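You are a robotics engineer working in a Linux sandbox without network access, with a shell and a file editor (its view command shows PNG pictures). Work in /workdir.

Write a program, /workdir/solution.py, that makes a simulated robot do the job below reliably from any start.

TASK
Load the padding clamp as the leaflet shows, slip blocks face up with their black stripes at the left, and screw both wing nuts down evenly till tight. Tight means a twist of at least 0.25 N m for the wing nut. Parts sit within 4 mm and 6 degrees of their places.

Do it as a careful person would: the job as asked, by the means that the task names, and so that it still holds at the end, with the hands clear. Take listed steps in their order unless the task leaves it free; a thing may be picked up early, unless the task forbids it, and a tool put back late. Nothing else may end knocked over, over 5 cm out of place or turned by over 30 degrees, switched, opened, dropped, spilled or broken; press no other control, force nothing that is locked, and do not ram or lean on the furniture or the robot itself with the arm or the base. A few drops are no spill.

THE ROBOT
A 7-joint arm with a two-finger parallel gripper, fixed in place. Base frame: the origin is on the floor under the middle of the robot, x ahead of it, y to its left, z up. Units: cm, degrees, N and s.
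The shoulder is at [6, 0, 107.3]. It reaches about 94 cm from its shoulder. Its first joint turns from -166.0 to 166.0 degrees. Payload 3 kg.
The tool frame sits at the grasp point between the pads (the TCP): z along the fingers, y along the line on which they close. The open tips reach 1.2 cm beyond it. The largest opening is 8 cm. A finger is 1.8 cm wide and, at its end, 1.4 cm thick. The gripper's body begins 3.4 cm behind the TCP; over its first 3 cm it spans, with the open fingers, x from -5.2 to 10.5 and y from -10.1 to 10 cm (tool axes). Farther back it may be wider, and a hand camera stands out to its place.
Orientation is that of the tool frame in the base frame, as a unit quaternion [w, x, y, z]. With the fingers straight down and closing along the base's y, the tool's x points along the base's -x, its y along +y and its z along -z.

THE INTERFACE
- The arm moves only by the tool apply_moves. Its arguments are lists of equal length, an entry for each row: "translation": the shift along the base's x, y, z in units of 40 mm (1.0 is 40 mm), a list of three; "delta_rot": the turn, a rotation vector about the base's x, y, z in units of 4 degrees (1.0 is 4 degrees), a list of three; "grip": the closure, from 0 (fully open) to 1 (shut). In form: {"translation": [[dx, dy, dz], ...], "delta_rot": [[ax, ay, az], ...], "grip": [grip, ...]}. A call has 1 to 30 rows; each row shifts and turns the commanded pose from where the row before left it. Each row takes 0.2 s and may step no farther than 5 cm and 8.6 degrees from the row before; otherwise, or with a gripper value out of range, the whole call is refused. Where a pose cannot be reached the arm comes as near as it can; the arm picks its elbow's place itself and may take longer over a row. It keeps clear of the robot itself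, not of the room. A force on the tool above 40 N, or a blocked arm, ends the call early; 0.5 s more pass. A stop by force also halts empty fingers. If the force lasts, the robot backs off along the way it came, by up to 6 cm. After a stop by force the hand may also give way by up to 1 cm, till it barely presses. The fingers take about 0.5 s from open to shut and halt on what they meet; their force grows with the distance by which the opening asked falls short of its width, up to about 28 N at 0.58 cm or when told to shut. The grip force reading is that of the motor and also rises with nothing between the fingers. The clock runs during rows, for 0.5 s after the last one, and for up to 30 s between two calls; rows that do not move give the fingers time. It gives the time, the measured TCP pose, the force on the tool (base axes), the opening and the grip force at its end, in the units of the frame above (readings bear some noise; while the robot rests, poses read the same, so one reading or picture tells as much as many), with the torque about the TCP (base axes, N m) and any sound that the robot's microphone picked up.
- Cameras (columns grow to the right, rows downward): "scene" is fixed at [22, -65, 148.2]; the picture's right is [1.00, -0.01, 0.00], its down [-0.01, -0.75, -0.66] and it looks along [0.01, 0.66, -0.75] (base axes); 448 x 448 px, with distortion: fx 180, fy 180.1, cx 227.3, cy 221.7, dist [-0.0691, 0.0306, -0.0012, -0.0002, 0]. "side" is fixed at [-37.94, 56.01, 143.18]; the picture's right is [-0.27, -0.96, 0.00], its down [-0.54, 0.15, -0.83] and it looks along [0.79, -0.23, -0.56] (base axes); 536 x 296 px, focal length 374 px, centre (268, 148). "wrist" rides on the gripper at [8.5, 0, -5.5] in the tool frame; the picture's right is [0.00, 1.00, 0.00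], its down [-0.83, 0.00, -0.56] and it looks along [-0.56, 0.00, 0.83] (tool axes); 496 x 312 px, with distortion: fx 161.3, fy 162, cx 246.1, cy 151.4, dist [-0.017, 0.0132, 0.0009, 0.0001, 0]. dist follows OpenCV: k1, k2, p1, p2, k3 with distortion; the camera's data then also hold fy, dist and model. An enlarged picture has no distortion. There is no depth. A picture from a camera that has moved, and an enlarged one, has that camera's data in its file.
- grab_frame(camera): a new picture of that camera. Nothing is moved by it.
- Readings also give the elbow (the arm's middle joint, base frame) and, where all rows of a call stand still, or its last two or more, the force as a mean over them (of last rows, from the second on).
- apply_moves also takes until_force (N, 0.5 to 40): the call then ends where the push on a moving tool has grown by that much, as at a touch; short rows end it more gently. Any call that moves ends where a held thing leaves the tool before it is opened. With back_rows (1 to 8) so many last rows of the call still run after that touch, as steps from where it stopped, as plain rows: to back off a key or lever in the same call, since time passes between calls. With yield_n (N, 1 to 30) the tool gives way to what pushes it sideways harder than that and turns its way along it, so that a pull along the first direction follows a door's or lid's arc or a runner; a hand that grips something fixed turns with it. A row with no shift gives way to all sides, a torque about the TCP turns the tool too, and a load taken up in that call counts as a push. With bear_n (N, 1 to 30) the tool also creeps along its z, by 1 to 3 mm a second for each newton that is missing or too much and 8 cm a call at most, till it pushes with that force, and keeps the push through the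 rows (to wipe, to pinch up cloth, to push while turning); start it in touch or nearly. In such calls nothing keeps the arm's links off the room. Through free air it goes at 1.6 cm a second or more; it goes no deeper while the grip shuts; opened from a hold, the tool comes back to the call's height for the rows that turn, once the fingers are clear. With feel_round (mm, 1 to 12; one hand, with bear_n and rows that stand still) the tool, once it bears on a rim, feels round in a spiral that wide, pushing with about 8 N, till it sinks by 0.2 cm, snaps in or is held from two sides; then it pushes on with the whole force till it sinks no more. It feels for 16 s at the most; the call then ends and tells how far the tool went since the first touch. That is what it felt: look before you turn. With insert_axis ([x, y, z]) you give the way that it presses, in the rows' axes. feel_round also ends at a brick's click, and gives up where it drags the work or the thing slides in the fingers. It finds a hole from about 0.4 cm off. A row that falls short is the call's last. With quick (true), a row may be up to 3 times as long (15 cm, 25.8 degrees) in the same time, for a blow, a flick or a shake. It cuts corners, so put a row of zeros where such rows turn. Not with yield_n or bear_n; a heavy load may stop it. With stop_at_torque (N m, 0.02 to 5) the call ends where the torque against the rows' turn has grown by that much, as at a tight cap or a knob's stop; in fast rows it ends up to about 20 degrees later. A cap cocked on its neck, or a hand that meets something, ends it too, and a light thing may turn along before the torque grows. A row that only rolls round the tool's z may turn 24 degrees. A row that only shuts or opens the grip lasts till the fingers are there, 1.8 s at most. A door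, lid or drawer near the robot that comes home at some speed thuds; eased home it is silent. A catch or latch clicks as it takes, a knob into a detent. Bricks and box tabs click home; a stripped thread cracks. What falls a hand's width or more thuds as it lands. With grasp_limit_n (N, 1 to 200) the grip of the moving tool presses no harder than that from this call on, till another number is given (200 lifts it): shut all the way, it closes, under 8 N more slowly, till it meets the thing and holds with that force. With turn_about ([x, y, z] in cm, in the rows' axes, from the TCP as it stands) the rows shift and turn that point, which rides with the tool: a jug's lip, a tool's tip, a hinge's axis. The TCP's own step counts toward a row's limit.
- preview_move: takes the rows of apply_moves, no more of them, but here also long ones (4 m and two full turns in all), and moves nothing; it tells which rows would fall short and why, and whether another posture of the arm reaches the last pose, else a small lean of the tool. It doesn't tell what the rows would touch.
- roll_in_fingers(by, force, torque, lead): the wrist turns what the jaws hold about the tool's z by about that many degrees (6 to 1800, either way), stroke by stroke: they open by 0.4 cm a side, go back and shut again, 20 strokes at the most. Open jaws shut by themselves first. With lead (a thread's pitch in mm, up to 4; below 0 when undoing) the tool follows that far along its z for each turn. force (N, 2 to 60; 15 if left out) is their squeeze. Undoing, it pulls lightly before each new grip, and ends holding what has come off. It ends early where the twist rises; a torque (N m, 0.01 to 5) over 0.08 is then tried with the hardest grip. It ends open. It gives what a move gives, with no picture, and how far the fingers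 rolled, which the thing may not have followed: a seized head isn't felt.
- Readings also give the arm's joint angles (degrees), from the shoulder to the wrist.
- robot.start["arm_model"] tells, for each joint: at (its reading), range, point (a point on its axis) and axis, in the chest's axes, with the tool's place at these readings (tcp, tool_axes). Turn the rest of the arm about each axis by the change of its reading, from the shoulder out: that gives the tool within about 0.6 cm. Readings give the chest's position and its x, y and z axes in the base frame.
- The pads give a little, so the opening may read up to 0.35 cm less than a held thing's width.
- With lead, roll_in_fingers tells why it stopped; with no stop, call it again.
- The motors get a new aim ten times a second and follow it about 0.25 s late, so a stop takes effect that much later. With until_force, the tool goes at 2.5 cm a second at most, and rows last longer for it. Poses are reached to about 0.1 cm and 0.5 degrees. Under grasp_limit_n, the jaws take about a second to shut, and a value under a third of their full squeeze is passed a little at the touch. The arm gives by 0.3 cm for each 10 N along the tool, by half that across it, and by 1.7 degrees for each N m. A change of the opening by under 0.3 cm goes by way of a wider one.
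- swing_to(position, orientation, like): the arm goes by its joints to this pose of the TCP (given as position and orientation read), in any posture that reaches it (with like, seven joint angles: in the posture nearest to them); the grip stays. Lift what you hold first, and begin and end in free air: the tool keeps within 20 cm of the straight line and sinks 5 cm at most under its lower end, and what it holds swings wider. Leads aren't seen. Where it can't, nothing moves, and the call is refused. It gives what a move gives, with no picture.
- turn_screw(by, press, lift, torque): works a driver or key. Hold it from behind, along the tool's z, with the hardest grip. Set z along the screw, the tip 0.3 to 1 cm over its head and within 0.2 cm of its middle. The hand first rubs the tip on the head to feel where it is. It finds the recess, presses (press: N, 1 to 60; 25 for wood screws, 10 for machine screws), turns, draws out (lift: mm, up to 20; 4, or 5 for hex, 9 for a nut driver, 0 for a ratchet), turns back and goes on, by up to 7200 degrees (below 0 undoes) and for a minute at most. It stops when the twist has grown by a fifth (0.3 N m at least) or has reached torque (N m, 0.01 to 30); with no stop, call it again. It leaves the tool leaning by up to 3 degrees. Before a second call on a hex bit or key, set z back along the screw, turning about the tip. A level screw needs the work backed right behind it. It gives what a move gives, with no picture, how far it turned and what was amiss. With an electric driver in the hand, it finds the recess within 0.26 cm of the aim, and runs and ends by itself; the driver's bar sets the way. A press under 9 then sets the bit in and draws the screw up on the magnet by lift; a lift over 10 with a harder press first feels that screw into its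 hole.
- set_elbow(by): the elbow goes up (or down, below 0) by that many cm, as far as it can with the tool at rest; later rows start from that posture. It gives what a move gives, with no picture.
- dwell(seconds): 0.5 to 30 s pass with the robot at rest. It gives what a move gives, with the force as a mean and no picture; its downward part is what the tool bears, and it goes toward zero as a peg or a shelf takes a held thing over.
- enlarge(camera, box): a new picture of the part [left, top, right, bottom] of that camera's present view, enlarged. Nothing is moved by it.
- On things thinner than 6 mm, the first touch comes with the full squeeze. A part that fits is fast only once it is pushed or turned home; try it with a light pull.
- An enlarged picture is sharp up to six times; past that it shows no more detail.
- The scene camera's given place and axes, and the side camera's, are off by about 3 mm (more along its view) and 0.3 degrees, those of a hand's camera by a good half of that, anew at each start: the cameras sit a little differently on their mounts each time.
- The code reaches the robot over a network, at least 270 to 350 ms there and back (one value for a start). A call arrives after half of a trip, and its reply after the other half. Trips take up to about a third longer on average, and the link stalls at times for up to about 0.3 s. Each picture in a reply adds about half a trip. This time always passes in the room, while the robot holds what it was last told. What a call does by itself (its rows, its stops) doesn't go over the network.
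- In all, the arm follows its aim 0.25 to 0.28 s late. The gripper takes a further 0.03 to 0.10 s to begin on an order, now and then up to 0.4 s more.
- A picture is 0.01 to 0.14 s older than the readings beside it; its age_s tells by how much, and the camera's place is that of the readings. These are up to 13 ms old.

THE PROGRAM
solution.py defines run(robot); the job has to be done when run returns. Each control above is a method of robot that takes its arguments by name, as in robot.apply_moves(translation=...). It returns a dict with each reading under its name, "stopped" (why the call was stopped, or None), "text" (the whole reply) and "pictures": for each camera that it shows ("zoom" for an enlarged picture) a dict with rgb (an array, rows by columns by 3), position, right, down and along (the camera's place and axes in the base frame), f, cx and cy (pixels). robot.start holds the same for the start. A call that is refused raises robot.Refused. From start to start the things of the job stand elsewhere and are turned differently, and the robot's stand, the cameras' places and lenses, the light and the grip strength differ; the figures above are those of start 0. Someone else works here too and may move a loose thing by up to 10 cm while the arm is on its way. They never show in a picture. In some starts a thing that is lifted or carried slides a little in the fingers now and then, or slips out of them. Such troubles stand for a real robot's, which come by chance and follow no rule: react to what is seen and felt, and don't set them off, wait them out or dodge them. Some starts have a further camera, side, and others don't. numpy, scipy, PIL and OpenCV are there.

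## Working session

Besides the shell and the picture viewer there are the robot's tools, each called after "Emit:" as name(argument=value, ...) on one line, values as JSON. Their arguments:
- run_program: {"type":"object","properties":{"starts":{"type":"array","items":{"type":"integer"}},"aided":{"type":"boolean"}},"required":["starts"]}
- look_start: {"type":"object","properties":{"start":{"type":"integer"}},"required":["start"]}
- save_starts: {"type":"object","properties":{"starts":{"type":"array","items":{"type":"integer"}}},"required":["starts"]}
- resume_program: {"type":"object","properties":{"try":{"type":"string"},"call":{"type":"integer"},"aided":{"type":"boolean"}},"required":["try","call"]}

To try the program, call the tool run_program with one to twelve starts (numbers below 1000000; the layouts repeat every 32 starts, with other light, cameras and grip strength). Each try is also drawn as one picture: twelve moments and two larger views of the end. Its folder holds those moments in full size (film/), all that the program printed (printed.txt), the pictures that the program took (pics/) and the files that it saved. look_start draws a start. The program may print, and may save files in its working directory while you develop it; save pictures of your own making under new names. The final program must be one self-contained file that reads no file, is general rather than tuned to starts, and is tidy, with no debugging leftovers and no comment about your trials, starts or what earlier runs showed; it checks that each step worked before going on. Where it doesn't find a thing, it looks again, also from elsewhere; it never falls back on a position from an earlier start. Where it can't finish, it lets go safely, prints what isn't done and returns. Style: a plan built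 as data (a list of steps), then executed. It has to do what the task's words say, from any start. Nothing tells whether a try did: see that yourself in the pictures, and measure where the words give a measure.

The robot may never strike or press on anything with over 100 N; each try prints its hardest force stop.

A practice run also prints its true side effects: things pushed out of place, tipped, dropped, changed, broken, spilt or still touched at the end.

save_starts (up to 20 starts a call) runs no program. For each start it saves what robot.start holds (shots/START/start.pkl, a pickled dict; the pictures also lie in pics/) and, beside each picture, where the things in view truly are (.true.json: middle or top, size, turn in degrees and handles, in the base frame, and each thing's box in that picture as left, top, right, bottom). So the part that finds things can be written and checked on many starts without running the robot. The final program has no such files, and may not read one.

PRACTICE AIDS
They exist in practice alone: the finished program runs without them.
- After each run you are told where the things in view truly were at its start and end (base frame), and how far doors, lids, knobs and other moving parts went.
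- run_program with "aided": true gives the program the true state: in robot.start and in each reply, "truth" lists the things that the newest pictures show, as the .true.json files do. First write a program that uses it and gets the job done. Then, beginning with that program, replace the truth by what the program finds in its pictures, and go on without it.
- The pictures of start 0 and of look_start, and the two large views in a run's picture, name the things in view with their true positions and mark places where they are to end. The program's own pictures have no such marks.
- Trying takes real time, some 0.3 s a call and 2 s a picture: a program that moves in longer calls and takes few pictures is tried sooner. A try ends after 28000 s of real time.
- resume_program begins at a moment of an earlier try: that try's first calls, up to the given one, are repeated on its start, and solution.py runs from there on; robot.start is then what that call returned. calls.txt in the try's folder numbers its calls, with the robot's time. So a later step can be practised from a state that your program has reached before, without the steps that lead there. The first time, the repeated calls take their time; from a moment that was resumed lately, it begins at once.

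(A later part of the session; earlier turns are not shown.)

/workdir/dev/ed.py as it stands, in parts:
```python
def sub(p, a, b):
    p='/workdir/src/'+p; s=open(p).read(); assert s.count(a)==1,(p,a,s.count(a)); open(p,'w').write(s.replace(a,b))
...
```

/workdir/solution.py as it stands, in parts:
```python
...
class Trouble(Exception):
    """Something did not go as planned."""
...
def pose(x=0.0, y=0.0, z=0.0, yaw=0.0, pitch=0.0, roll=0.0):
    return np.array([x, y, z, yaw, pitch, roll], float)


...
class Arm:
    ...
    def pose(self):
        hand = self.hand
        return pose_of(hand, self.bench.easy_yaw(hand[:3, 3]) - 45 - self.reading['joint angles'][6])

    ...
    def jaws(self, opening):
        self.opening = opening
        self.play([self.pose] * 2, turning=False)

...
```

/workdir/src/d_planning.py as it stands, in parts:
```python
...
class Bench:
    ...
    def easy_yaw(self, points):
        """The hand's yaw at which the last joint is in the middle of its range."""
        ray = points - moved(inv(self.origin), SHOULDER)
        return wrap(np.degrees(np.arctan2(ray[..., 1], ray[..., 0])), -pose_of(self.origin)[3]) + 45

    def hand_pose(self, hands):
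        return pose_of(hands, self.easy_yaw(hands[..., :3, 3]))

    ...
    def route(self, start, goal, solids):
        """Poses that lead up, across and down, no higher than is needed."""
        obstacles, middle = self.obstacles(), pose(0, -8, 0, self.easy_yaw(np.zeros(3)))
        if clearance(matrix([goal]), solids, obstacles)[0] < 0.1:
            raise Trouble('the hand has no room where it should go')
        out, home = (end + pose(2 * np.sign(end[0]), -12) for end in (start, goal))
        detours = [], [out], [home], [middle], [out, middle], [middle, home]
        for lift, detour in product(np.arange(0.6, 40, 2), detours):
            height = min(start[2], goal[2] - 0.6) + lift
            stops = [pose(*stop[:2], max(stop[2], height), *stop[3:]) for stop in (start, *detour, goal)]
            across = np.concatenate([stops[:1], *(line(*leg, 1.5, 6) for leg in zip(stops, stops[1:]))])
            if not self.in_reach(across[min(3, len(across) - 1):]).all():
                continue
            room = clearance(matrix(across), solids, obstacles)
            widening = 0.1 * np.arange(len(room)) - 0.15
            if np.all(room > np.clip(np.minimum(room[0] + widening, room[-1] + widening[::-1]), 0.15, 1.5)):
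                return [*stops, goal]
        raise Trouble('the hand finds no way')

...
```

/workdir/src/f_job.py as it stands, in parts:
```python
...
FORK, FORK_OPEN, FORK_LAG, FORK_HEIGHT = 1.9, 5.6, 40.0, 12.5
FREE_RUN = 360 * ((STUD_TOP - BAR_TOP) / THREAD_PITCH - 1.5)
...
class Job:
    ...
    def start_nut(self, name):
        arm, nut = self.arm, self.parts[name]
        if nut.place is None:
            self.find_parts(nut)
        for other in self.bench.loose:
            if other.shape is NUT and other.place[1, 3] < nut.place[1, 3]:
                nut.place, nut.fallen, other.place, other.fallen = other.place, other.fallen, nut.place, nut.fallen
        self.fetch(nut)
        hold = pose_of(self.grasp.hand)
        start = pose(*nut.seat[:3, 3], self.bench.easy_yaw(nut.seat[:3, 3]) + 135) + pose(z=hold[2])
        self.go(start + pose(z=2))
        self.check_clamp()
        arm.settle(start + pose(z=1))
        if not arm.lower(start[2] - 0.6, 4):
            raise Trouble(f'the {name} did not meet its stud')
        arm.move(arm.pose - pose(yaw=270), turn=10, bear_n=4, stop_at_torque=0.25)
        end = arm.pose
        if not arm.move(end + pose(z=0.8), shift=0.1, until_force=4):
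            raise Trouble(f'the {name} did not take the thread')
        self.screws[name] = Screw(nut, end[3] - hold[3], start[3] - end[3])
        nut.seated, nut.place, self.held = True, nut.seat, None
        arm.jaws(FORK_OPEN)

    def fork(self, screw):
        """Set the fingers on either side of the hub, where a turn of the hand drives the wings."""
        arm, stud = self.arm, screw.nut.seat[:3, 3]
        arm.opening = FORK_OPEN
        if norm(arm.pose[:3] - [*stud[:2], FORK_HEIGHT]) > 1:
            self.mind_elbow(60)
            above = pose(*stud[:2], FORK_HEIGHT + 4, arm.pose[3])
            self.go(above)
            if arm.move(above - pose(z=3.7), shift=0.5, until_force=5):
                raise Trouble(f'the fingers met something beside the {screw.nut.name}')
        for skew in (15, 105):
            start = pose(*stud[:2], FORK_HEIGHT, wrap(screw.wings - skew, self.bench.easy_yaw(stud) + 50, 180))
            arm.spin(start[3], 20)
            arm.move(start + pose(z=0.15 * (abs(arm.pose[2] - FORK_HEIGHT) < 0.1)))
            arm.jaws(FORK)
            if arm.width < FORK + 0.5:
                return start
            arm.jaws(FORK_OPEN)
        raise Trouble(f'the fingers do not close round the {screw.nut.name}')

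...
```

```bash
cd /workdir && cat src/c_vision.py; ls dev; cat dev/build.sh dev/hook.py dev/spy.py dev/lg.sh dev/raw.sh dev/ed.py
```

```text
# ---------------------------------------------------------------- seeing

@dataclass(eq=False)
class View:
    """An enlarged picture of the hand camera."""
    rgb: np.ndarray
    focal: float
    centre: np.ndarray
    camera: np.ndarray   # the camera's frame: x right, y down, z ahead
    blinds: np.ndarray   # boxes that block the sight

    @property
    def eye(self):
        return self.camera[:3, 3]

    def pixels(self, points):
        local = moved(inv(self.camera), points)
        return local[..., :2] / np.maximum(local[..., 2:], 0.01) * self.focal + self.centre

    def colours(self, points):
        return cv2.remap(self.rgb, self.pixels(points).astype(np.float32), None,
                         cv2.INTER_LINEAR, borderMode=cv2.BORDER_REPLICATE)

    def sees(self, points):
        pixels = self.pixels(points)
        framed = np.all((pixels > 2) & (pixels < np.subtract(self.rgb.shape[1::-1], 3)), axis=1)
        return framed & ~hidden(self.eye, points, self.blinds)


def tones(rgb):
    """Brightness and two hues, in which light and colour cast are mere offsets."""
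    red, green, blue = np.moveaxis(np.log(np.asarray(rgb, np.float32) + 30), -1, 0)
    return np.stack([(red + green + blue) / 3, 3 * (red - green), 2 * (green - blue)], axis=-1)


def plan_of(view, middle, radius, scale):
    """The picture laid out level round `middle`: the points, which of them are in sight, and their tones."""
    ticks = np.arange(-radius, radius, 1 / scale)
    grid = np.stack([*np.meshgrid(ticks, ticks), np.zeros((len(ticks),) * 2)], axis=-1) + middle
    seen = view.sees(grid.reshape(-1, 3)).reshape(grid.shape[:2])
    return grid, seen, cv2.GaussianBlur(tones(view.colours(grid)), (0, 0), 0.8)


def peaks_of(scores, grid, yaws, least, apart):
    """The frames on the table with the highest scores."""
    found = []
    while len(found) < 8 and scores.max() > least:
        turn, row, column = np.unravel_index(scores.argmax(), scores.shape)
        found.append(frame(*grid[row, column, :2], yaw=yaws[turn]))
        scores[:, norm(grid - grid[row, column], axis=-1) < apart] = 0
    return found


def search(view, shape, middle, radius, scale):
    """Where on the table the shape's paint matches the picture."""
    grid, seen, plan = plan_of(view, (*middle[:2], shape.top), radius, scale)
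    plan += np.random.default_rng(0).normal(0, 0.03, plan.shape).astype(np.float32)
    half = int(norm(np.array(shape.paint[0][0])[:, :2], axis=1).max() * scale) + 1
    size, yaws = 2 * half + 1, np.arange(0, shape.period, 6)
    scores = []
    for yaw in yaws:
        canvas = np.full((4 * size, 4 * size, 4), (*shape.paint[0][1], 0), np.float32)
        for polygon, colour in shape.paint:
            ring = moved(frame(yaw=yaw), polygon)[:, :2] * 4 * scale + 2 * size - 0.5
            cv2.fillPoly(canvas, [np.int32(ring.round())], (*map(float, colour), 1.0))
        canvas = cv2.resize(canvas, (size, size), interpolation=cv2.INTER_AREA)
        pattern = cv2.GaussianBlur(tones(canvas[..., :3]), (0, 0), 0.8)
        scores.append(cv2.matchTemplate(plan, pattern, cv2.TM_CCOEFF_NORMED, mask=np.uint8(canvas[..., 3] > 0.5)))
    inner = np.s_[half:-half, half:-half]
    scores = np.nan_to_num(scores) * seen[inner]
    return peaks_of(scores, grid[inner], yaws, max(0.3, scores.max() - 0.25), 0.35 * half / scale)


def specks(view, middle, radius):
    """Where small things lie on the table: edges of all directions, with plain ground round them."""
    scale = 5
    grid, seen, plan = plan_of(view, (*middle[:2], 1), radius, scale)
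    along_y, along_x = np.gradient(plan[..., 0] * scale)
    xx, xy, yy = (cv2.GaussianBlur(term * seen, (0, 0), 0.9 * scale)
                  for term in (along_x ** 2, along_x * along_y, along_y ** 2))
    busy = np.sqrt(np.maximum((xx + yy) / 2 - np.hypot((xx - yy) / 2, xy), 0))
    ring = np.float32(abs(np.hypot(*np.mgrid[-22:23, -22:23]) / scale - 3.8) < 0.5)
    scores = (busy - 1.5 * cv2.filter2D(busy, -1, ring / ring.sum())) * seen
    return peaks_of(scores[None], grid, [0], 0.1, 2.5)


def visible_edges(view, shape, placed):
    """Edge points in sight, with the direction across each edge and its kind."""
    points = moved(placed, shape.edges[:, :3])
    across = unit(np.cross(points - view.eye, shape.edges[:, 3:6] @ placed[:3, :3].T))
    points += shape.edges[:, 7:] * across
    kinds, solids = shape.edges[:, 6].astype(int), placed @ shape.solids
    beside = points + (0.03 + 0.45 * shape.edges[:, 7:]) * across
    masked = (kinds == OUTLINE) & hidden(view.eye, beside + 30 * unit(beside - view.eye), solids)
    keep = view.sees(points) & ~masked
    return points[keep], across[keep], kinds[keep]


def trace(view, shape, placed, reach):
    """Look for each edge within `reach` of where it should be.

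    Gives the points, the directions across, the offsets found, their trust and a pixel's size there.
    """
    points, across, kinds = visible_edges(view, shape, placed)
    if len(points) < 10:
        raise Trouble('a thing is out of sight')
    pixel = 0.01 / norm(view.pixels(points + 0.01 * across) - view.pixels(points), axis=1)
    extent = max(2.5, reach / np.median(pixel))
    steps = np.arange(-round(2 * extent) - 5, round(2 * extent) + 6) / 2
    profile = view.colours(points[:, None] + (pixel[:, None] * steps)[..., None] * across[:, None])
    change = 2 * norm(gaussian_filter1d(profile, 1.6, axis=1, order=1), axis=2) / np.sqrt(3)
    fall = -2 * gaussian_filter1d(profile.max(2), 1.6, axis=1, order=1)
    dip = -3 * np.gradient(fall, axis=1)
    strength = np.choose(kinds[:, None], [change, fall, dip, change])
    peaks = (strength >= np.roll(strength, 1, 1)) & (strength > np.roll(strength, -1, 1)) & (abs(steps) <= extent)
    rating = np.where(peaks, strength, 0) * (1 - 0.5 * (steps / extent) ** 2)
    index, best = np.arange(len(points)), rating.argmax(1)
    before, peak, after = (strength[index, np.clip(best + k, 0, len(steps) - 1)] for k in (-1, 0, 1))
    shift = np.clip((after - before) / (4 * np.maximum(2 * peak - before - after, 1e-6)), -0.5, 0.5)
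    trust = np.clip((rating[index, best] - 2) / 6, 0, 1)
    return points, across, (steps[best] + shift) * pixel, trust, pixel


def levers(about, points, across):
    """How far each edge moves across itself for a small change of the pose of the frame `about`."""
    points, across = moved(inv(about), points), across @ about[:3, :3]
    return np.c_[across, np.radians(np.cross(points, across))[:, ::-1]]


def solve(rows, offsets, trust, pixel, freedom, drift, reach):
    """Robust step of the unknowns, whose total `drift` is expected to stay within about `freedom`."""
    stiffness = 1 / np.maximum(freedom, 1e-5) ** 2
    step = np.zeros(len(drift))
    for share in (1, 0.6, 0.4, 0.25, 0.15, 0.1, 0.1):
        misfit = (offsets - rows @ step) / np.maximum(share * reach, pixel)
        weighted = rows.T * trust / (1 + misfit ** 2) ** 2 / (1.5 * pixel) ** 2
        step = np.linalg.solve(weighted @ rows + np.diag(stiffness), weighted @ offsets - stiffness * drift)
    return step


def narrowing(reach):
    return reach * np.array([1, 1, 0.6, 0.3, 0.15, 0, 0])


def agreement(view, shape, placed):
    """The share of the edges that lie where they should."""
    _, _, offsets, trust, pixel = trace(view, shape, placed, 0)
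    return np.mean(trust * np.exp(-(offsets / np.maximum(1.5 * pixel, 0.06)) ** 2 / 2))


def fit(view, shape, placed, freedom, reach):
    """Draw a shape onto its edges in the picture: its frame and how well it agrees."""
    drift = np.zeros(6)
    for width in narrowing(reach):
        points, across, *found = trace(view, shape, placed, width)
        step = solve(levers(placed, points, across), *found, freedom, drift, width)
        placed, drift = placed @ matrix(step), drift + step
    return placed, agreement(view, shape, placed)


def best_fit(view, shape, guesses, freedom, reach):
    best = np.eye(4), 0.0
    for guess in guesses:
        with suppress(Trouble):
            best = max(best, fit(view, shape, guess, freedom, reach), key=lambda result: result[1])
    return best


def offset(shape, one, other):
    """How far apart the shape's corners lie in two placings."""
    return norm(moved(one - other, corners(shape.solids)), axis=1).max()


def hue(view, points):
    points = points[view.sees(points)]
    if not len(points):
        raise Trouble('a thing is out of sight')
    return np.median(tones(view.colours(points[None]))[0, :, 1:], axis=0)


def spread(box):
    """Points over the top of a box."""
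    return moved(box, list(product(np.linspace(-0.9, 0.9, 15), np.linspace(-0.8, 0.8, 7), [1])))


def calibrate(views, clamp):
    """Fit the clamp and the error of the camera's mount to views from all round."""
    freedom = np.r_[pose(2, 2, 0, 3), pose(0.15, 0.15, 0.25, 0.1, 0.1, 0.1)]
    placed, mount, drift = np.eye(4), np.eye(4), np.zeros(12)
    for width in narrowing(0.8):
        data = []
        for view in views:
            points, across, *found = trace(view, clamp, placed, width)
            data.append([np.c_[levers(placed, points, across), -levers(view.camera, points, across)], *found])
        step = solve(*map(np.concatenate, zip(*data)), freedom, drift, width)
        placed, mount, drift = placed @ matrix(step[:6]), mount @ matrix(step[6:]), drift + step
        for view in views:
            view.camera = view.camera @ matrix(step[6:])
    return placed, mount, min(agreement(view, clamp, placed) for view in views)
build.sh
cal.pkl
chk.py
collect.py
common.py
data.py
ed.py
hand.py
hook.py
lay.pkl
lay.py
lg.sh
lib0.py
lib1.py
m1.png
m2.png
m3.png
meas.py
mont.py
mv.py
obs.pkl
pp.sh
raw.sh
res.py
sheet.py
sheet_a.png
sheet_b.png
sheet_c.png
short.py
spy.py
src_v1
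state.py
t1.py
t10.py
t11.py
t12.py
t13.py
t14.py
t15.py
t16.py
t17.py
t2.py
t3.py
t4.py
t5.py
t6.py
t7.py
t8.py
t9.py
tab.py
tab.txt
tri.py
v1.py
v2.py
v3.py
vw.py
x1.py
x2.py
x3.py
x4.py
#!/bin/bash
cd /workdir; cat src/*.py > solution.py; for f in "$@"; do cat dev/$f.py >> solution.py; done; python -c "import ast;ast.parse(open('/workdir/solution.py').read())"

# ---- hooks
_run = run; _J = {}; _REC = []
_NAMES = {id(v): k + ' slip block' for k, v in BLOCKS.items()}; _NAMES.update({id(BOARD): 'pressing board', id(BAR): 'clamp bar', id(NUT): 'wing nut', id(CLAMP): 'padding clamp', id(LEAFLET): 'leaflet'}); _NAMES.update({id(s): 'nut' for s in FALLEN_NUTS})
_best_fit = best_fit
def _err(shape, placed):
    j = _J['job']; name = _NAMES.get(id(shape), 'padding clamp'); h = corners(shape.solids)[:, 2].max() / 2; c = placed @ frame(z=h)
    F = true_frames(j.arm.robot.truth, j.bench, name)
    if not F: return ''
    T, tilt = min(F, key=lambda f: norm((f[0] - c)[:3, 3]))
    return 'err %s %.1f tilt %s' % ((c - T)[:3, 3], wrap(pose_of(c)[3] - pose_of(T)[3], 0, shape.period), tilt)
def best_fit(view, shape, guesses, freedom, reach):
    placed, q = _best_fit(view, shape, guesses, freedom, reach)
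    who = [f.name for f in _tb.extract_stack() if f.name not in ('w', 'best_fit', '<listcomp>')][-2:]
    LOG('  fit', '/'.join(who), 'v%d' % getattr(view, 'n', -1), _NAMES.get(id(shape), 'padding clamp'), 'q %.2f' % q, pose_of(placed), 'd', pose_of(inv(guesses[0]) @ placed) if len(guesses) else 0, _err(shape, placed))
    _REC[view.n].setdefault('fits', []).append((who, _NAMES.get(id(shape), 'padding clamp'), np.array(guesses), placed, q))
    return placed, q
_look = Arm.look
def _look2(self, *a):
    v = _look(self, *a); v.n = len(_REC)
    _REC.append(dict(png=cv2.imencode('.png', v.rgb.astype(np.uint8))[1], focal=v.focal, centre=v.centre, camera=v.camera, blinds=v.blinds, truth=self.robot.truth, origin=self.bench.origin, hand=self.hand, call=self.robot.n))
    return v
Arm.look = _look2
def _wrap(cls, name, show=None):
    f = getattr(cls, name)
    def w(self, *a, **k):
        j = _J['job']; r = j.arm.robot
        try: out = f(self, *a, **k)
        except Trouble as e:
            LOG('!', name, '#%d' % r.n, e); raise
        LOG(name, '#%d t%.0f' % (r.n, r.t), j.arm.pose, 'w', j.arm.width, 'j3', j.arm.reading['joint angles'][2], show(self, out, *a) if show else ''); return out
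    setattr(cls, name, w)
_wrap(Bench, 'choose_grasp', lambda s, o, p: '%s %s w%.1f c%.1f %s' % (p.name, pose_of(o[0].hand), o[0].width, o[0].cost, o[1]))
for _n in ('pick', 'insert', 'put_down', 'recover'): _wrap(Job, _n, lambda s, *a: (s.arm.reading['wrist_force'], s.arm.reading['finger_force']))
_wrap(Job, 'stroke', lambda s, o, c: '%s turned %.0f drag %.2f %s' % (c.nut.name, c.turned, c.drag, c.tight))
_wrap(Job, 'pull_up', lambda s, o, c: (s.arm.reading['ft_torque'][2], o))
_wrap(Arm, 'lower', lambda s, o, *a: o)
_init = Job.__init__
def _init2(self, robot): _J['job'] = self; _init(self, robot)
Job.__init__ = _init2
def run(robot):
    r = Spy(robot); t0 = _time.process_time()
    try: _run(r)
    except Exception: LOG(_tb.format_exc()); print('CRASH', _tb.format_exc()[-300:])
    LOG('end', r.n, r.t, 'cpu %.0f' % (_time.process_time() - t0)); _pickle.dump(_REC, open('views.pkl', 'wb'))
def print(*a):
    LOG('PRINT', *a)
    if not a[0].startswith('Trouble'): _b.print(a[0][:300])
_SNAP = {}
_attempt = attempt
def _snap(job):
    b = job.bench
    _SNAP[job.arm.robot.n] = _pickle.dumps(dict(bench={k: v for k, v in vars(b).items() if k != 'parts'}, mount=job.arm.mount, hue=job.table_hue,
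        parts={n: (p.place, p.seated) for n, p in job.parts.items()}, screws={n: {k: v for k, v in vars(s).items() if k != 'nut'} for n, s in job.screws.items()}))
    _pickle.dump(_SNAP, open('snap.pkl', 'wb'))
def attempt(job, *a):
    _snap(job); return _attempt(job, *a)
def restore(robot, blob):
    d = _pickle.loads(blob); robot.start = {**robot.start, **robot.grab_frame(camera='wrist')}
    job = Job(robot); vars(job.bench).update(d['bench']); job.arm.mount = d['mount']; job.table_hue = d['hue']
    for n, (pl, s) in d['parts'].items(): job.parts[n].place, job.parts[n].seated = pl, s
    for n, s in d['screws'].items(): job.screws[n] = Screw(job.parts[n], **s)
    return job


# ================================================================ development only
import pickle as _pickle, time as _time, traceback as _tb
np.set_printoptions(precision=2, suppress=True, linewidth=220)
import builtins as _b
def LOG(*x):
    with open('log.txt', 'a') as f: _b.print(*x, file=f)
class Spy:
    def __init__(s, r):
        s.r = r; s.start = r.start; s.Refused = r.Refused; s.n = 0; s.truth = list(r.start.get('truth', [])); s.all = list(s.truth); s.t = 0
    def __getattr__(s, name):
        f = getattr(s.r, name)
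        def call(**k):
            l = f(**k); s.n += 1; s.t = l.get('time_s', s.t)
            if name in ('enlarge', 'grab_frame') and 'truth' in l: s.truth = list(l['truth']); s.all += s.truth
            odd = {a: b for a, b in l.items() if 'heard' in a or 'reach' in a}
            if l.get('stopped') or odd: LOG('   #%d' % s.n, (l.get('stopped') or '')[:70], odd or '', l.get('wrist_force'))
            return l
        return call
def true_frames(truth, bench, name):
    return [(inv(bench.origin) @ frame(*t['centre'], t['yaw']), t.get('tilt', 0)) for t in truth if t['name'].endswith(name)]
#!/bin/bash
# lg.sh rundir [grep pattern]
grep -v -e recognise -e candidates -e '^   #.*as was ask' -e '^lower' -e '^recover' /workdir/runs/$1/log.txt | grep -E "${2:-.}" | tr -s ' ' | sed -e 's/\[ /[/g; s/ \]/]/g; s/-0\. /0 /g; s/\. / /g; s/-0\.\]/0]/g; s/\.\]/]/g; s/ 0 0\]/]/g; s/ slip block//; s/; the commanded.*one//; s/ fit //; s/\/confirm//; s/insert\/gauge_hold/gauge/; s/^choose_grasp.*j3 [-0-9.]* /G /; s/stopped in row//' | cut -c1-170
#!/bin/bash
cat /workdir/runs/$1/log.txt | grep -E "${2:-.}" | tr -s ' ' | sed -e 's/\[ /[/g; s/ \]/]/g; s/-0\. /0 /g; s/\. / /g; s/-0\.\]/0]/g; s/\.\]/]/g; s/ 0 0\]/]/g; s/ slip block//; s/; the commanded.*one//; s/ fit //; s/stopped in row//; s/the force on the tool changed by as much as was aske/touch/' | cut -c1-170
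def sub(p, a, b):
    p='/workdir/src/'+p; s=open(p).read(); assert s.count(a)==1,(p,a,s.count(a)); open(p,'w').write(s.replace(a,b))
def between(p, a, b, new):
    p='/workdir/src/'+p; s=open(p).read(); i=s.index(a); j=s.index(b,i) if b else len(s); open(p,'w').write(s[:i]+new+s[j:])
```

View /workdir/start0/pics/000_scene.png

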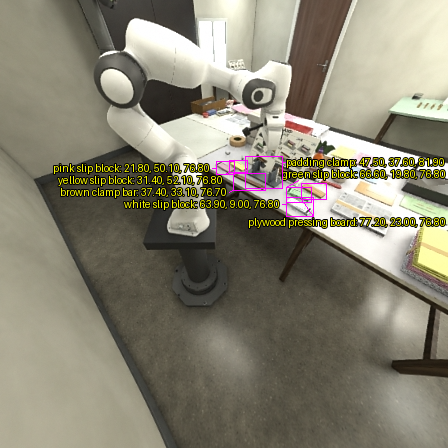

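```bash
cd /workdir/dev && cat > /tmp/e1.py <<'EOF'
from ed import *
sub('d_planning.py', '''    def hand_pose(self, hands):''', '''    def unwound(self, at):
        """The pose, turned back if the last joint is near an end of its range."""
        easy = self.easy_yaw(at[:3])
        return pose(*at[:3], np.clip(at[3], easy - 135, easy + 135), *at[4:])

    def hand_pose(self, hands):''')
sub('d_planning.py', '''detours = [], [out], [home], [middle], [out, middle], [middle, home]''',
 '''detours = [], [out], [home], [middle], [out, middle], [middle, home], [self.unwound(start)]''')
sub('f_job.py', '''above = pose(*stud[:2], FORK_HEIGHT + 4, arm.pose[3])''', '''above = self.bench.unwound(pose(*stud[:2], FORK_HEIGHT + 4, arm.pose[3]))''')
sub('f_job.py', '''        arm.jaws(FORK_OPEN)

    def pull_up''', '''        arm.jaws(FORK_OPEN)
        if screw.tight and screw.turned < FREE_RUN:
            screw.tight = False
            raise Trouble(f'the {screw.nut.name} jams before it is down')

    def pull_up''')
EOF
python /tmp/e1.py 2>&1 || PYTHONPATH=. python /tmp/e1.py; cd /workdir; dev/build.sh spy hook; grep -n unwound solution.py; ls runs | tail -5
```

```text
Traceback (most recent call last):
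  File "/tmp/e1.py", line 1, in <module>
    from ed import *
ModuleNotFoundError: No module named 'ed'
650:    def unwound(self, at):
669:        detours = [], [out], [home], [middle], [out, middle], [middle, home], [self.unwound(start)]
1178:            above = self.bench.unwound(pose(*stud[:2], FORK_HEIGHT + 4, arm.pose[3]))
035_start17
036_start17
037_start17
037_start24
038_start17
```

Emit:
run_program(starts=[64,65,66,68,69,72,73,74,75,76,77,78])

```text
start 64: the program ran to its end; ended at 898 s after 387 calls; force stops 0; side effects: none; picture: runs/039_start64/film.png
truly, at the start (base frame, cm): yellow slip block middle [31.4, 52.1, 76.8], turned -50.0 degrees; pink slip block middle [21.8, 50.1, 76.8], turned -47.0 degrees; white slip block middle [63.9, 9.0, 76.8], turned 132.0 degrees; green slip block middle [66.6, 19.8, 76.8], turned -34.0 degrees; plywood pressing board middle [77.2, 23.0, 76.8], turned -52.0 degrees; brown clamp bar middle [37.4, 33.1, 76.7], turned -40.0 degrees; wing nut middle [35.6, 62.6, 77.0], turned 99.0 degrees; wing nut middle [24.3, 70.2, 77.0], turned 168.0 degrees; padding clamp middle [47.5, 37.6, 81.9], turned -45.0 degrees; leaflet middle [59.4, 49.5, 89.3], turned -45.0 degrees
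truly, at the end (base frame, cm): yellow slip block middle [47.5, 37.7, 78.3], turned -45.0 degrees; pink slip block middle [47.3, 37.6, 79.9], turned -45.0 degrees; white slip block middle [47.5, 37.6, 81.5], turned -45.0 degrees; green slip block middle [47.5, 37.6, 83.1], turned -45.0 degrees; plywood pressing board middle [47.5, 37.4, 84.7], turned 135.0 degrees; brown clamp bar middle [47.6, 37.6, 86.2], turned -45.0 degrees; wing nut middle [40.6, 44.6, 87.9], turned 158.0 degrees; wing nut middle [54.4, 30.7, 88.0], turned -59.0 degrees; padding clamp middle [47.5, 37.6, 81.9], turned -45.0 degrees; leaflet middle [59.4, 49.5, 89.3], turned -45.0 degrees; red wrapped booklet pack middle [70.3, 63.8, 98.1], turned 135.0 degrees; red wrapped booklet pack middle [70.4, 63.9, 94.7], turned 135.0 degrees
The clamp is loaded and both wing nuts are tight.

start 65: the program ran to its end; ended at 915 s after 396 calls; force stops 0; side effects: none; picture: runs/039_start65/film.png
truly, at the start (base frame, cm): yellow slip block middle [28.4, 60.6, 76.8], turned -35.0 degrees; pink slip block middle [24.4, 50.7, 76.8], turned -33.0 degrees; white slip block middle [63.2, 14.3, 76.8], turned -65.0 degrees; green slip block middle [65.6, 25.4, 76.8], turned 138.0 degrees; plywood pressing board middle [80.3, 30.5, 76.8], turned -17.0 degrees; brown clamp bar middle [43.4, 30.9, 76.7], turned 145.0 degrees; wing nut middle [32.4, 68.1, 77.0], turned 46.0 degrees; wing nut middle [32.0, 75.9, 77.0], turned 60.0 degrees; padding clamp middle [47.5, 44.7, 81.9], turned -45.0 degrees; leaflet middle [59.4, 56.6, 89.3], turned -45.0 degrees
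truly, at the end (base frame, cm): yellow slip block middle [47.5, 44.8, 78.3], turned -45.0 degrees; pink slip block middle [47.6, 44.8, 79.9], turned -45.0 degrees; white slip block middle [47.4, 44.8, 81.5], turned -45.0 degrees; green slip block middle [47.5, 44.9, 83.1], turned -45.0 degrees; plywood pressing board middle [47.4, 44.8, 84.7], turned -45.0 degrees; brown clamp bar middle [47.5, 44.8, 86.2], turned 135.0 degrees; wing nut middle [54.4, 37.7, 88.0], turned -103.0 degrees; wing nut middle [40.6, 51.7, 88.0], turned -167.0 degrees; leaflet middle [59.4, 56.6, 89.3], turned -45.0 degrees; padding clamp middle [47.5, 44.7, 81.9], turned -45.0 degrees; red wrapped booklet pack middle [70.3, 70.8, 98.1], turned 135.0 degrees; red wrapped booklet pack middle [70.4, 71.0, 94.7], turned 135.0 degrees
The clamp is loaded and both wing nuts are tight.

start 66: the program ran to its end; ended at 881 s after 379 calls; force stops 0; side effects: none; picture: runs/039_start66/film.png
truly, at the start (base frame, cm): yellow slip block middle [33.7, 46.9, 76.8], turned -22.0 degrees; pink slip block middle [21.4, 43.3, 76.8], turned 135.0 degrees; white slip block middle [62.8, 7.5, 76.8], turned 122.0 degrees; green slip block middle [68.0, 17.1, 76.8], turned -59.0 degrees; plywood pressing board middle [77.6, 20.7, 76.8], turned -41.0 degrees; brown clamp bar middle [46.2, 25.0, 76.7], turned -53.0 degrees; wing nut middle [26.1, 61.3, 77.0], turned 24.0 degrees; wing nut middle [25.6, 69.2, 77.0], turned 87.0 degrees; padding clamp middle [51.1, 34.1, 81.9], turned -45.0 degrees
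truly, at the end (base frame, cm): yellow slip block middle [51.1, 34.2, 78.3], turned -45.0 degrees; pink slip block middle [51.0, 34.2, 79.9], turned -45.0 degrees; white slip block middle [51.1, 33.9, 81.5], turned -45.0 degrees; green slip block middle [51.0, 34.0, 83.1], turned -45.0 degrees; plywood pressing board middle [50.9, 34.1, 84.7], turned -45.0 degrees; brown clamp bar middle [51.0, 34.1, 86.2], turned 135.0 degrees; wing nut middle [58.0, 27.1, 88.0], turned 100.0 degrees; wing nut middle [44.1, 41.0, 88.0], turned -113.0 degrees; leaflet middle [60.4, 47.7, 89.3], turned -45.0 degrees; padding clamp middle [51.1, 34.1, 81.9], turned -45.0 degrees; red wrapped booklet pack middle [73.9, 60.2, 98.1], turned 135.0 degrees; red wrapped booklet pack middle [73.9, 60.4, 94.7], turned 135.0 degrees
The clamp is loaded and both wing nuts are tight.

start 68: the program ran to its end; ended at 911 s after 378 calls; force stops 0; side effects: none; picture: runs/039_start68/film.png
truly, at the start (base frame, cm): yellow slip block middle [29.9, 48.6, 76.8], turned -38.0 degrees; pink slip block middle [23.8, 38.8, 76.8], turned -76.0 degrees; white slip block middle [58.3, 3.7, 76.8], turned -42.0 degrees; green slip block middle [66.4, 10.3, 76.8], turned -25.0 degrees; plywood pressing board middle [79.4, 14.4, 76.8], turned 128.0 degrees; brown clamp bar middle [40.5, 23.4, 76.7], turned -54.0 degrees; wing nut middle [36.8, 59.5, 77.0], turned 160.0 degrees; wing nut middle [16.3, 55.1, 77.0], turned -78.0 degrees
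truly, at the end (base frame, cm): yellow slip block middle [47.6, 30.6, 78.3], turned -45.0 degrees; pink slip block middle [47.4, 30.6, 79.9], turned -45.0 degrees; white slip block middle [47.5, 30.7, 81.5], turned -45.0 degrees; green slip block middle [47.4, 30.5, 83.1], turned -45.0 degrees; plywood pressing board middle [47.3, 30.5, 84.7], turned -45.0 degrees; brown clamp bar middle [47.4, 30.5, 86.2], turned 135.0 degrees; wing nut middle [40.6, 37.5, 88.0], turned -107.0 degrees; wing nut middle [54.4, 23.6, 88.0], turned -87.0 degrees; padding clamp middle [47.5, 30.5, 81.9], turned -45.0 degrees; leaflet middle [59.4, 42.5, 89.3], turned -45.0 degrees; red wrapped booklet pack middle [70.3, 56.7, 98.1], turned 135.0 degrees; red wrapped booklet pack middle [70.4, 56.9, 94.7], turned 135.0 degrees
The clamp is loaded and both wing nuts are tight.

start 69: the program ran to its end; ended at 1105 s after 490 calls; force stops 0; side effects: none; picture: runs/039_start69/film.png
truly, at the start (base frame, cm): yellow slip block middle [35.4, 56.9, 76.8], turned -47.0 degrees; pink slip block middle [24.4, 55.0, 76.8], turned 118.0 degrees; white slip block middle [63.1, 17.0, 76.8], turned -52.0 degrees; green slip block middle [70.9, 21.3, 76.8], turned -50.0 degrees; plywood pressing board middle [81.5, 24.5, 76.8], turned 140.0 degrees; brown clamp bar middle [47.0, 31.7, 76.7], turned -49.0 degrees; wing nut middle [37.0, 66.2, 77.0], turned -34.0 degrees; wing nut middle [32.4, 76.2, 77.0], turned 75.0 degrees
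truly, at the end (base frame, cm): yellow slip block middle [51.1, 41.3, 78.3], turned -45.0 degrees; pink slip block middle [51.1, 41.1, 79.9], turned -45.0 degrees; white slip block middle [51.0, 41.1, 81.5], turned -45.0 degrees; green slip block middle [51.1, 41.1, 83.1], turned -45.0 degrees; plywood pressing board middle [51.0, 41.2, 84.7], turned 135.0 degrees; brown clamp bar middle [51.1, 41.2, 86.2], turned 135.0 degrees; wing nut middle [58.0, 34.2, 88.0], turned 127.0 degrees; wing nut middle [44.1, 48.1, 88.0], turned -106.0 degrees; padding clamp middle [51.1, 41.1, 81.9], turned -45.0 degrees; leaflet middle [63.0, 53.1, 89.3], turned -45.0 degrees; red wrapped booklet pack middle [73.9, 67.3, 98.1], turned 135.0 degrees; red wrapped booklet pack middle [73.9, 67.5, 94.7], turned 135.0 degrees
The clamp is loaded and both wing nuts are tight.

start 72: the program ran to its end; ended at 964 s after 419 calls; force stops 0; side effects: none; picture: runs/039_start72/film.png
truly, at the start (base frame, cm): yellow slip block middle [32.9, 54.7, 76.8], turned -49.0 degrees; pink slip block middle [25.8, 44.9, 76.8], turned 129.0 degrees; white slip block middle [58.5, 11.8, 76.8], turned -69.0 degrees; green slip block middle [64.5, 20.2, 76.8], turned -40.0 degrees; plywood pressing board middle [76.1, 25.5, 76.8], turned 5.0 degrees; brown clamp bar middle [44.0, 28.1, 76.7], turned -41.0 degrees; wing nut middle [38.2, 66.0, 77.0], turned 178.0 degrees; wing nut middle [23.1, 73.2, 77.0], turned 179.0 degrees; padding clamp middle [47.5, 37.6, 81.9], turned -45.0 degrees
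truly, at the end (base frame, cm): yellow slip block middle [47.5, 37.7, 78.3], turned -45.0 degrees; pink slip block middle [47.6, 37.7, 79.9], turned -45.0 degrees; white slip block middle [47.4, 37.6, 81.5], turned -45.0 degrees; green slip block middle [47.7, 37.6, 83.1], turned -45.0 degrees; plywood pressing board middle [47.5, 37.8, 84.7], turned -45.0 degrees; brown clamp bar middle [47.4, 37.6, 86.2], turned -45.0 degrees; wing nut middle [40.6, 44.6, 88.0], turned -95.0 degrees; wing nut middle [54.4, 30.7, 88.0], turned -80.0 degrees; leaflet middle [59.4, 49.5, 89.3], turned -45.0 degrees; padding clamp middle [47.5, 37.6, 81.9], turned -45.0 degrees; red wrapped booklet pack middle [70.3, 63.8, 98.1], turned 135.0 degrees; red wrapped booklet pack middle [70.4, 63.9, 94.7], turned 135.0 degrees
The clamp is loaded and both wing nuts are tight.

start 73: the program ran to its end; ended at 929 s after 390 calls; force stops 0; side effects: none; picture: runs/039_start73/film.png
truly, at the start (base frame, cm): yellow slip block middle [18.0, 55.4, 76.8], turned -41.0 degrees; pink slip block middle [8.6, 50.8, 76.8], turned 158.0 degrees; white slip block middle [42.8, 14.5, 76.8], turned -48.0 degrees; green slip block middle [50.1, 21.3, 76.8], turned -50.0 degrees; plywood pressing board middle [66.0, 19.5, 76.8], turned -140.0 degrees; brown clamp bar middle [27.4, 30.0, 76.7], turned -43.0 degrees; wing nut middle [25.1, 69.5, 77.0], turned 99.0 degrees; wing nut middle [5.1, 63.1, 77.0], turned -141.0 degrees; padding clamp middle [33.4, 37.6, 81.9], turned -45.0 degrees; paste brush middle [73.5, 32.5, 76.8], turned 143.0 degrees
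truly, at the end (base frame, cm): yellow slip block middle [33.5, 37.7, 78.3], turned -45.0 degrees; pink slip block middle [33.5, 37.6, 79.9], turned -45.0 degrees; white slip block middle [33.4, 37.7, 81.5], turned -45.0 degrees; green slip block middle [33.4, 37.6, 83.1], turned -45.0 degrees; plywood pressing board middle [33.4, 37.5, 84.7], turned 135.0 degrees; brown clamp bar middle [33.4, 37.7, 86.2], turned -45.0 degrees; wing nut middle [26.4, 44.6, 87.9], turned -101.0 degrees; wing nut middle [40.3, 30.7, 88.0], turned -80.0 degrees; padding clamp middle [33.4, 37.6, 81.9], turned -45.0 degrees; leaflet middle [45.3, 49.5, 89.3], turned -45.0 degrees; red wrapped booklet pack middle [56.2, 63.8, 98.1], turned 135.0 degrees; red wrapped booklet pack middle [56.2, 63.9, 94.7], turned 135.0 degrees
The clamp is loaded and both wing nuts are tight.

start 74: the program ran to its end; ended at 683 s after 328 calls; force stops 0; side effects: clamp bar on the floor; picture: runs/039_start74/film.png
truly, at the start (base frame, cm): yellow slip block middle [28.5, 55.4, 76.8], turned -38.0 degrees; pink slip block middle [24.1, 46.1, 76.8], turned -30.0 degrees; white slip block middle [59.5, 13.8, 76.8], turned -38.0 degrees; green slip block middle [64.7, 22.0, 76.8], turned -42.0 degrees; plywood pressing board middle [83.5, 24.4, 76.8], turned 135.0 degrees; brown clamp bar middle [42.9, 29.7, 76.7], turned -49.0 degrees; wing nut middle [29.3, 66.7, 77.0], turned -53.0 degrees; wing nut middle [18.1, 64.8, 77.0], turned 35.0 degrees; padding clamp middle [47.5, 37.6, 81.9], turned -45.0 degrees; leaflet middle [59.0, 49.2, 89.3], turned -45.0 degrees
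truly, at the end (base frame, cm): yellow slip block middle [47.5, 37.6, 78.4], turned -45.0 degrees; pink slip block middle [47.6, 37.6, 80.0], turned -45.0 degrees; white slip block middle [47.5, 37.7, 81.6], turned -45.0 degrees; green slip block middle [47.6, 37.5, 83.2], turned -45.0 degrees; plywood pressing board middle [47.4, 37.8, 84.8], turned 135.0 degrees; brown clamp bar middle [38.2, 4.2, 0.7], turned 132.0 degrees; wing nut middle [29.3, 66.7, 77.0], turned -53.0 degrees; wing nut middle [18.1, 64.8, 77.0], turned 35.0 degrees; paste brush middle [87.7, 32.5, 76.8], turned 143.0 degrees; banded photocopy stack middle [99.0, 4.2, 76.9], turned 137.0 degrees
Not done: put the clamp bar over the studs; start the right wing nut; start the left wing nut; screw both wing nuts down evenly till tight; take the hand away

start 75: the program ran to its end; ended at 535 s after 275 calls; force stops 0; side effects: none; picture: runs/039_start75/film.png
truly, at the start (base frame, cm): yellow slip block middle [29.2, 58.3, 76.8], turned -45.0 degrees; pink slip block middle [21.5, 50.1, 76.8], turned 139.0 degrees; white slip block middle [58.2, 14.5, 76.8], turned -41.0 degrees; green slip block middle [66.3, 17.9, 76.8], turned -47.0 degrees; plywood pressing board middle [79.9, 22.1, 76.8], turned -104.0 degrees; brown clamp bar middle [41.9, 27.6, 76.7], turned -30.0 degrees; wing nut middle [37.8, 50.7, 77.0], turned 19.0 degrees; wing nut middle [38.8, 66.0, 77.0], turned -108.0 degrees; padding clamp middle [47.5, 37.6, 81.9], turned -45.0 degrees
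truly, at the end (base frame, cm): yellow slip block middle [47.5, 37.7, 78.4], turned -45.0 degrees; pink slip block middle [47.6, 37.5, 80.0], turned -45.0 degrees; white slip block middle [47.6, 37.7, 81.6], turned -45.0 degrees; green slip block middle [47.5, 37.7, 83.2], turned -45.0 degrees; plywood pressing board middle [47.5, 37.5, 84.8], turned 135.0 degrees; brown clamp bar middle [47.5, 37.8, 86.3], turned -45.0 degrees; wing nut middle [37.8, 50.7, 77.0], turned 19.0 degrees; wing nut middle [38.8, 66.0, 77.0], turned -108.0 degrees; padding clamp middle [47.5, 37.6, 81.9], turned -45.0 degrees; leaflet middle [59.4, 49.5, 89.3], turned -45.0 degrees; red wrapped booklet pack middle [70.3, 63.8, 98.1], turned 135.0 degrees; red wrapped booklet pack middle [70.4, 63.9, 94.7], turned 135.0 degrees
Not done: start the right wing nut; start the left wing nut; screw both wing nuts down evenly till tight; take the hand away

start 76: the program ran to its end; ended at 1097 s after 484 calls; force stops 0; side effects: none; picture: runs/039_start76/film.png
truly, at the start (base frame, cm): yellow slip block middle [29.1, 62.0, 76.8], turned -34.0 degrees; pink slip block middle [24.0, 52.8, 76.8], turned -38.0 degrees; white slip block middle [60.0, 17.9, 76.8], turned -44.0 degrees; green slip block middle [62.8, 29.3, 76.8], turned 134.0 degrees; plywood pressing board middle [80.8, 22.8, 76.8], turned -122.0 degrees; brown clamp bar middle [39.8, 37.7, 76.7], turned -38.0 degrees; wing nut middle [33.4, 70.9, 77.0], turned 80.0 degrees; wing nut middle [25.6, 78.1, 77.0], turned 130.0 degrees; padding clamp middle [47.5, 44.7, 81.9], turned -45.0 degrees; leaflet middle [59.4, 56.6, 89.3], turned -45.0 degrees
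truly, at the end (base frame, cm): yellow slip block middle [47.5, 44.8, 78.3], turned -45.0 degrees; pink slip block middle [47.7, 44.6, 79.9], turned -45.0 degrees; white slip block middle [47.6, 44.7, 81.5], turned -45.0 degrees; green slip block middle [47.5, 44.5, 83.1], turned -46.0 degrees; plywood pressing board middle [47.6, 44.7, 84.7], turned 135.0 degrees; brown clamp bar middle [47.5, 44.6, 86.2], turned -45.0 degrees; wing nut middle [40.6, 51.6, 88.0], turned 141.0 degrees; wing nut middle [54.4, 37.7, 88.0], turned 77.0 degrees; leaflet middle [59.4, 56.6, 89.3], turned -45.0 degrees; padding clamp middle [47.5, 44.7, 81.9], turned -45.0 degrees; red wrapped booklet pack middle [70.3, 70.8, 98.1], turned 135.0 degrees; red wrapped booklet pack middle [70.4, 71.0, 94.7], turned 135.0 degrees
The clamp is loaded and both wing nuts are tight.

start 77: the program ran to its end; ended at 867 s after 376 calls; force stops 0; side effects: none; picture: runs/039_start77/film.png
truly, at the start (base frame, cm): yellow slip block middle [25.6, 57.4, 76.8], turned -57.0 degrees; pink slip block middle [9.1, 59.1, 76.8], turned 137.0 degrees; white slip block middle [52.9, 18.3, 76.8], turned -36.0 degrees; green slip block middle [63.0, 23.2, 76.8], turned -45.0 degrees; plywood pressing board middle [78.3, 28.2, 76.8], turned -38.0 degrees; brown clamp bar middle [36.1, 32.5, 76.7], turned -44.0 degrees; wing nut middle [32.9, 71.6, 77.0], turned -127.0 degrees; wing nut middle [12.6, 69.7, 77.0], turned 149.0 degrees; padding clamp middle [44.0, 41.2, 81.9], turned -45.0 degrees; leaflet middle [55.9, 53.1, 89.3], turned -45.0 degrees; red wrapped booklet pack middle [66.8, 67.3, 98.1], turned 135.0 degrees; red wrapped booklet pack middle [66.8, 67.5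, 94.7], turned 135.0 degrees; red wrapped booklet pack middle [66.6, 67.4, 91.3], turned 133.0 degrees
truly, at the end (base frame, cm): yellow slip block middle [44.0, 41.3, 78.3], turned -45.0 degrees; pink slip block middle [43.9, 41.3, 79.9], turned -45.0 degrees; white slip block middle [43.9, 41.0, 81.5], turned -45.0 degrees; green slip block middle [44.0, 41.1, 83.1], turned -45.0 degrees; plywood pressing board middle [43.9, 41.2, 84.7], turned -45.0 degrees; brown clamp bar middle [43.9, 41.2, 86.2], turned -45.0 degrees; wing nut middle [37.0, 48.1, 87.9], turned -13.0 degrees; wing nut middle [50.9, 34.2, 88.0], turned 133.0 degrees; padding clamp middle [44.0, 41.1, 81.9], turned -45.0 degrees; leaflet middle [55.9, 53.1, 89.3], turned -45.0 degrees; red wrapped booklet pack middle [66.8, 67.3, 98.1], turned 135.0 degrees; red wrapped booklet pack middle [66.8, 67.5, 94.7], turned 135.0 degrees
The clamp is loaded and both wing nuts are tight.

start 78: the program ran to its end; ended at 900 s after 380 calls; force stops 1, the hardest at 40 N; side effects: none; picture: runs/039_start78/film.png
truly, at the start (base frame, cm): yellow slip block middle [31.6, 45.8, 76.8], turned -63.0 degrees; pink slip block middle [18.9, 44.7, 76.8], turned -40.0 degrees; white slip block middle [59.5, 3.8, 76.8], turned -48.0 degrees; green slip block middle [66.1, 8.5, 76.8], turned -41.0 degrees; plywood pressing board middle [77.8, 16.4, 76.8], turned 68.0 degrees; brown clamp bar middle [43.2, 19.8, 76.7], turned -28.0 degrees; wing nut middle [35.0, 60.1, 77.0], turned 94.0 degrees; wing nut middle [27.7, 62.3, 77.0], turned 156.0 degrees; leaflet middle [58.7, 42.6, 89.3], turned -44.0 degrees; padding clamp middle [47.5, 30.5, 81.9], turned -45.0 degrees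; red wrapped booklet pack middle [70.3, 56.7, 98.1], turned 135.0 degrees; red wrapped booklet pack middle [70.4, 56.9, 94.7], turned 135.0 degrees; red wrapped booklet pack middle [70.1, 56.8, 91.3], turned 133.0 degrees; red wrapped booklet pack middle [70.0, 57.1, 87.9], turned 135.0 degrees; red wrapped booklet pack middle [70.0, 56.9, 84.5], turned 132.0 degrees; red wrapped booklet pack middle [70.3, 56.9, 81.1], turned 132.0 degrees
truly, at the end (base frame, cm): yellow slip block middle [47.5, 30.6, 78.3], turned -45.0 degrees; pink slip block middle [47.5, 30.4, 79.9], turned -45.0 degrees; white slip block middle [47.5, 30.5, 81.5], turned -45.0 degrees; green slip block middle [47.5, 30.6, 83.1], turned -45.0 degrees; plywood pressing board middle [47.5, 30.6, 84.7], turned -46.0 degrees; brown clamp bar middle [47.5, 30.5, 86.2], turned -45.0 degrees; wing nut middle [40.6, 37.5, 88.0], turned 163.0 degrees; wing nut middle [54.4, 23.6, 88.0], turned -158.0 degrees; leaflet middle [58.7, 42.6, 89.3], turned -44.0 degrees; padding clamp middle [47.5, 30.5, 81.9], turned -45.0 degrees; red wrapped booklet pack middle [70.3, 56.7, 98.1], turned 135.0 degrees; red wrapped booklet pack middle [70.4, 56.9, 94.7], turned 135.0 degrees
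The clamp is loaded and both wing nuts are tight.
```

```bash
cd /workdir; for s in 64 65 66 68 69 72 73 76 77 78; do echo "== $s"; dev/raw.sh 039_start$s 'PRINT Trouble|heard' | cut -c1-150; done; echo; echo == 74; dev/lg.sh 039_start74 | awk '/G clamp bar/{p=1} p' | head -30
```

```text
== 64
== 65
== 66
== 68
== 69
PRINT Trouble:  8: the held thing left the tool
PRINT Trouble: the clamp bar does not go in
== 72
PRINT Trouble: the white is no longer where it was
== 73
== 76
PRINT Trouble:  7: the held thing left the tool
PRINT Trouble: the pink is no longer where it was
== 77
PRINT Trouble:  8: the held thing left the tool
== 78
PRINT Trouble:  1: the force on the tool passed its limit at 40 N (the readings are from after the stop)

== 74
G clamp bar [-10.04 0 1.52 0 -10 0] w2.8 c2.1 False
hover v39 clamp bar q 0.87 [2.32 -9.01 0 175.57] d [-0.01 0.12 0 0.04] 
pick #128 t265 [12.36 -9.74 1.46 175.4 -9.82 0.34] w 2.76 j3 12.7 ([-0.2, 0.3, 0.0], 43.2)
put_down #133 t276 [32.43 -11.07 7.43 176.89 -9.98 0.41] w 8.0 j3 7.5 ([0.0, -0.4, 0.6], 0.1)
G clamp bar [2.95 0 1.54 -180 12 0] w2.8 c0.0 True
hover v40 clamp bar q 0.94 [22.26 -10.5 0 177.26] d [0.16 0.03 0 0.42] 
pick #140 t291 [19.26 -10.36 1.51 -2.79 12.23 0.15] w 2.72 j3 -15.7 ([-0.1, -0.3, -0.8], 43.0)
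 #141  10: the held thing left the tool; the commanded pose is {'heard': 'thud, thud, thud'} [-0.5, 1.9, 0.7]
! insert #141  10: the held thing left the tool
PRINT Trouble:  10: the held thing left the tool
recover/follow_clamp v41 padding clamp q 0.85 [-0.1 0.02 0 -0.01] d [-0.1 0.02 0 -0.01] 
check_seat v42 clamp bar q 0.10 [-0.84 -0.37 9.68 7.26 2.08 0.11] d [-0.84 -0.37 0.08 7.26 2.08 0.11] 
PRINT Trouble: the clamp bar is not in sight
 #172 {'out of reach, approached as far as the arm can': 'row 1 (row 1: the arm is stretched; short by 1.4 cm and 0.0 degrees)'} [0.3, 0.5, -0.4]
! recover #172 the arm fell short
check_seat v52 clamp bar q 0.09 [0.67 -0.43 9.54 -7.42 -1.6 0.06] d [0.67 -0.43 -0.06 -7.42 -1.6 0.06] 
PRINT Trouble: the clamp bar is not in sight
 #198 {'out of reach, approached as far as the arm can': 'row 1 (row 1: the arm is stretched; short by 1.5 cm and 0.0 degrees)'} [0.2, 0.7, 0.0]
! recover #198 the arm fell short
check_seat v62 clamp bar q 0.10 [-0.87 -0.38 9.64 7.27 1.84 0.1] d [-0.87 -0.38 0.04 7.27 1.84 0.1] 
PRINT Trouble: the clamp bar is not in sight
 #224 {'out of reach, approached as far as the arm can': 'row 1 (row 1: the arm is stretched; short by 1.9 cm and 0.0 degrees)'} [0.1, -0.2, 0.7]
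! recover #224 the arm fell short
check_seat v72 clamp bar q 0.07 [0.73 -0.3 9.55 -7.53 -0.2 0.09] d [0.73 -0.3 -0.05 -7.53 -0.2 0.09] 
PRINT Trouble: the clamp bar is not in sight
 #250 {'out of reach, approached as far as the arm can': 'row 1 (row 1: the arm is stretched; short by 1.4 cm and 0.0 degrees)'} [-0.6, 0.3, -0.6]
! recover #250 the arm fell short
check_seat v82 clamp bar q 0.08 [0.75 -0.34 9.72 -8.21 -0.94 0.08] d [0.75 -0.34 0.12 -8.21 -0.94 0.08] 
PRINT Trouble: the clamp bar is not in sight
 #276 {'out of reach, approached as far as the arm can': 'row 1 (row 1: the arm is stretched; short by 1.3 cm and 0.0 degrees)'} [-0.1, 0.2, 0.5]
```

```bash
cd /workdir; echo == 75; dev/lg.sh 039_start75 'nut|PRINT' | head -24
```

```text
== 75
PRINT Trouble: the yellow is no longer where it was
G right wing nut [-0.16 0.04 1.65 165 25 0] w1.8 c2.0 False
PRINT Trouble: the hand has no room where it should go
G right wing nut [-0.16 0.04 1.65 165 25 0] w1.8 c2.0 False
PRINT Trouble: the hand has no room where it should go
G right wing nut [-0.16 0.04 1.65 165 25 0] w1.8 c2.0 False
PRINT Trouble: the hand has no room where it should go
G right wing nut [-0.16 0.04 1.65 165 25 0] w1.8 c2.0 False
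PRINT Trouble: the hand has no room where it should go
G right wing nut [-0.16 0.04 1.65 165 25 0] w1.8 c2.0 False
PRINT Trouble: the hand has no room where it should go
G right wing nut [-0.16 0.04 1.65 165 25 0] w1.8 c2.0 False
PRINT Trouble: the hand has no room where it should go
G right wing nut [-0.16 0.04 1.65 165 25 0] w1.8 c2.0 False
PRINT Trouble: the hand has no room where it should go
G right wing nut [-0.16 0.04 1.65 165 25 0] w1.8 c2.0 False
PRINT Trouble: the hand has no room where it should go
PRINT Not done: start the right wing nut; start the left wing nut; screw both wing nuts down evenly till tight; take the hand away
```

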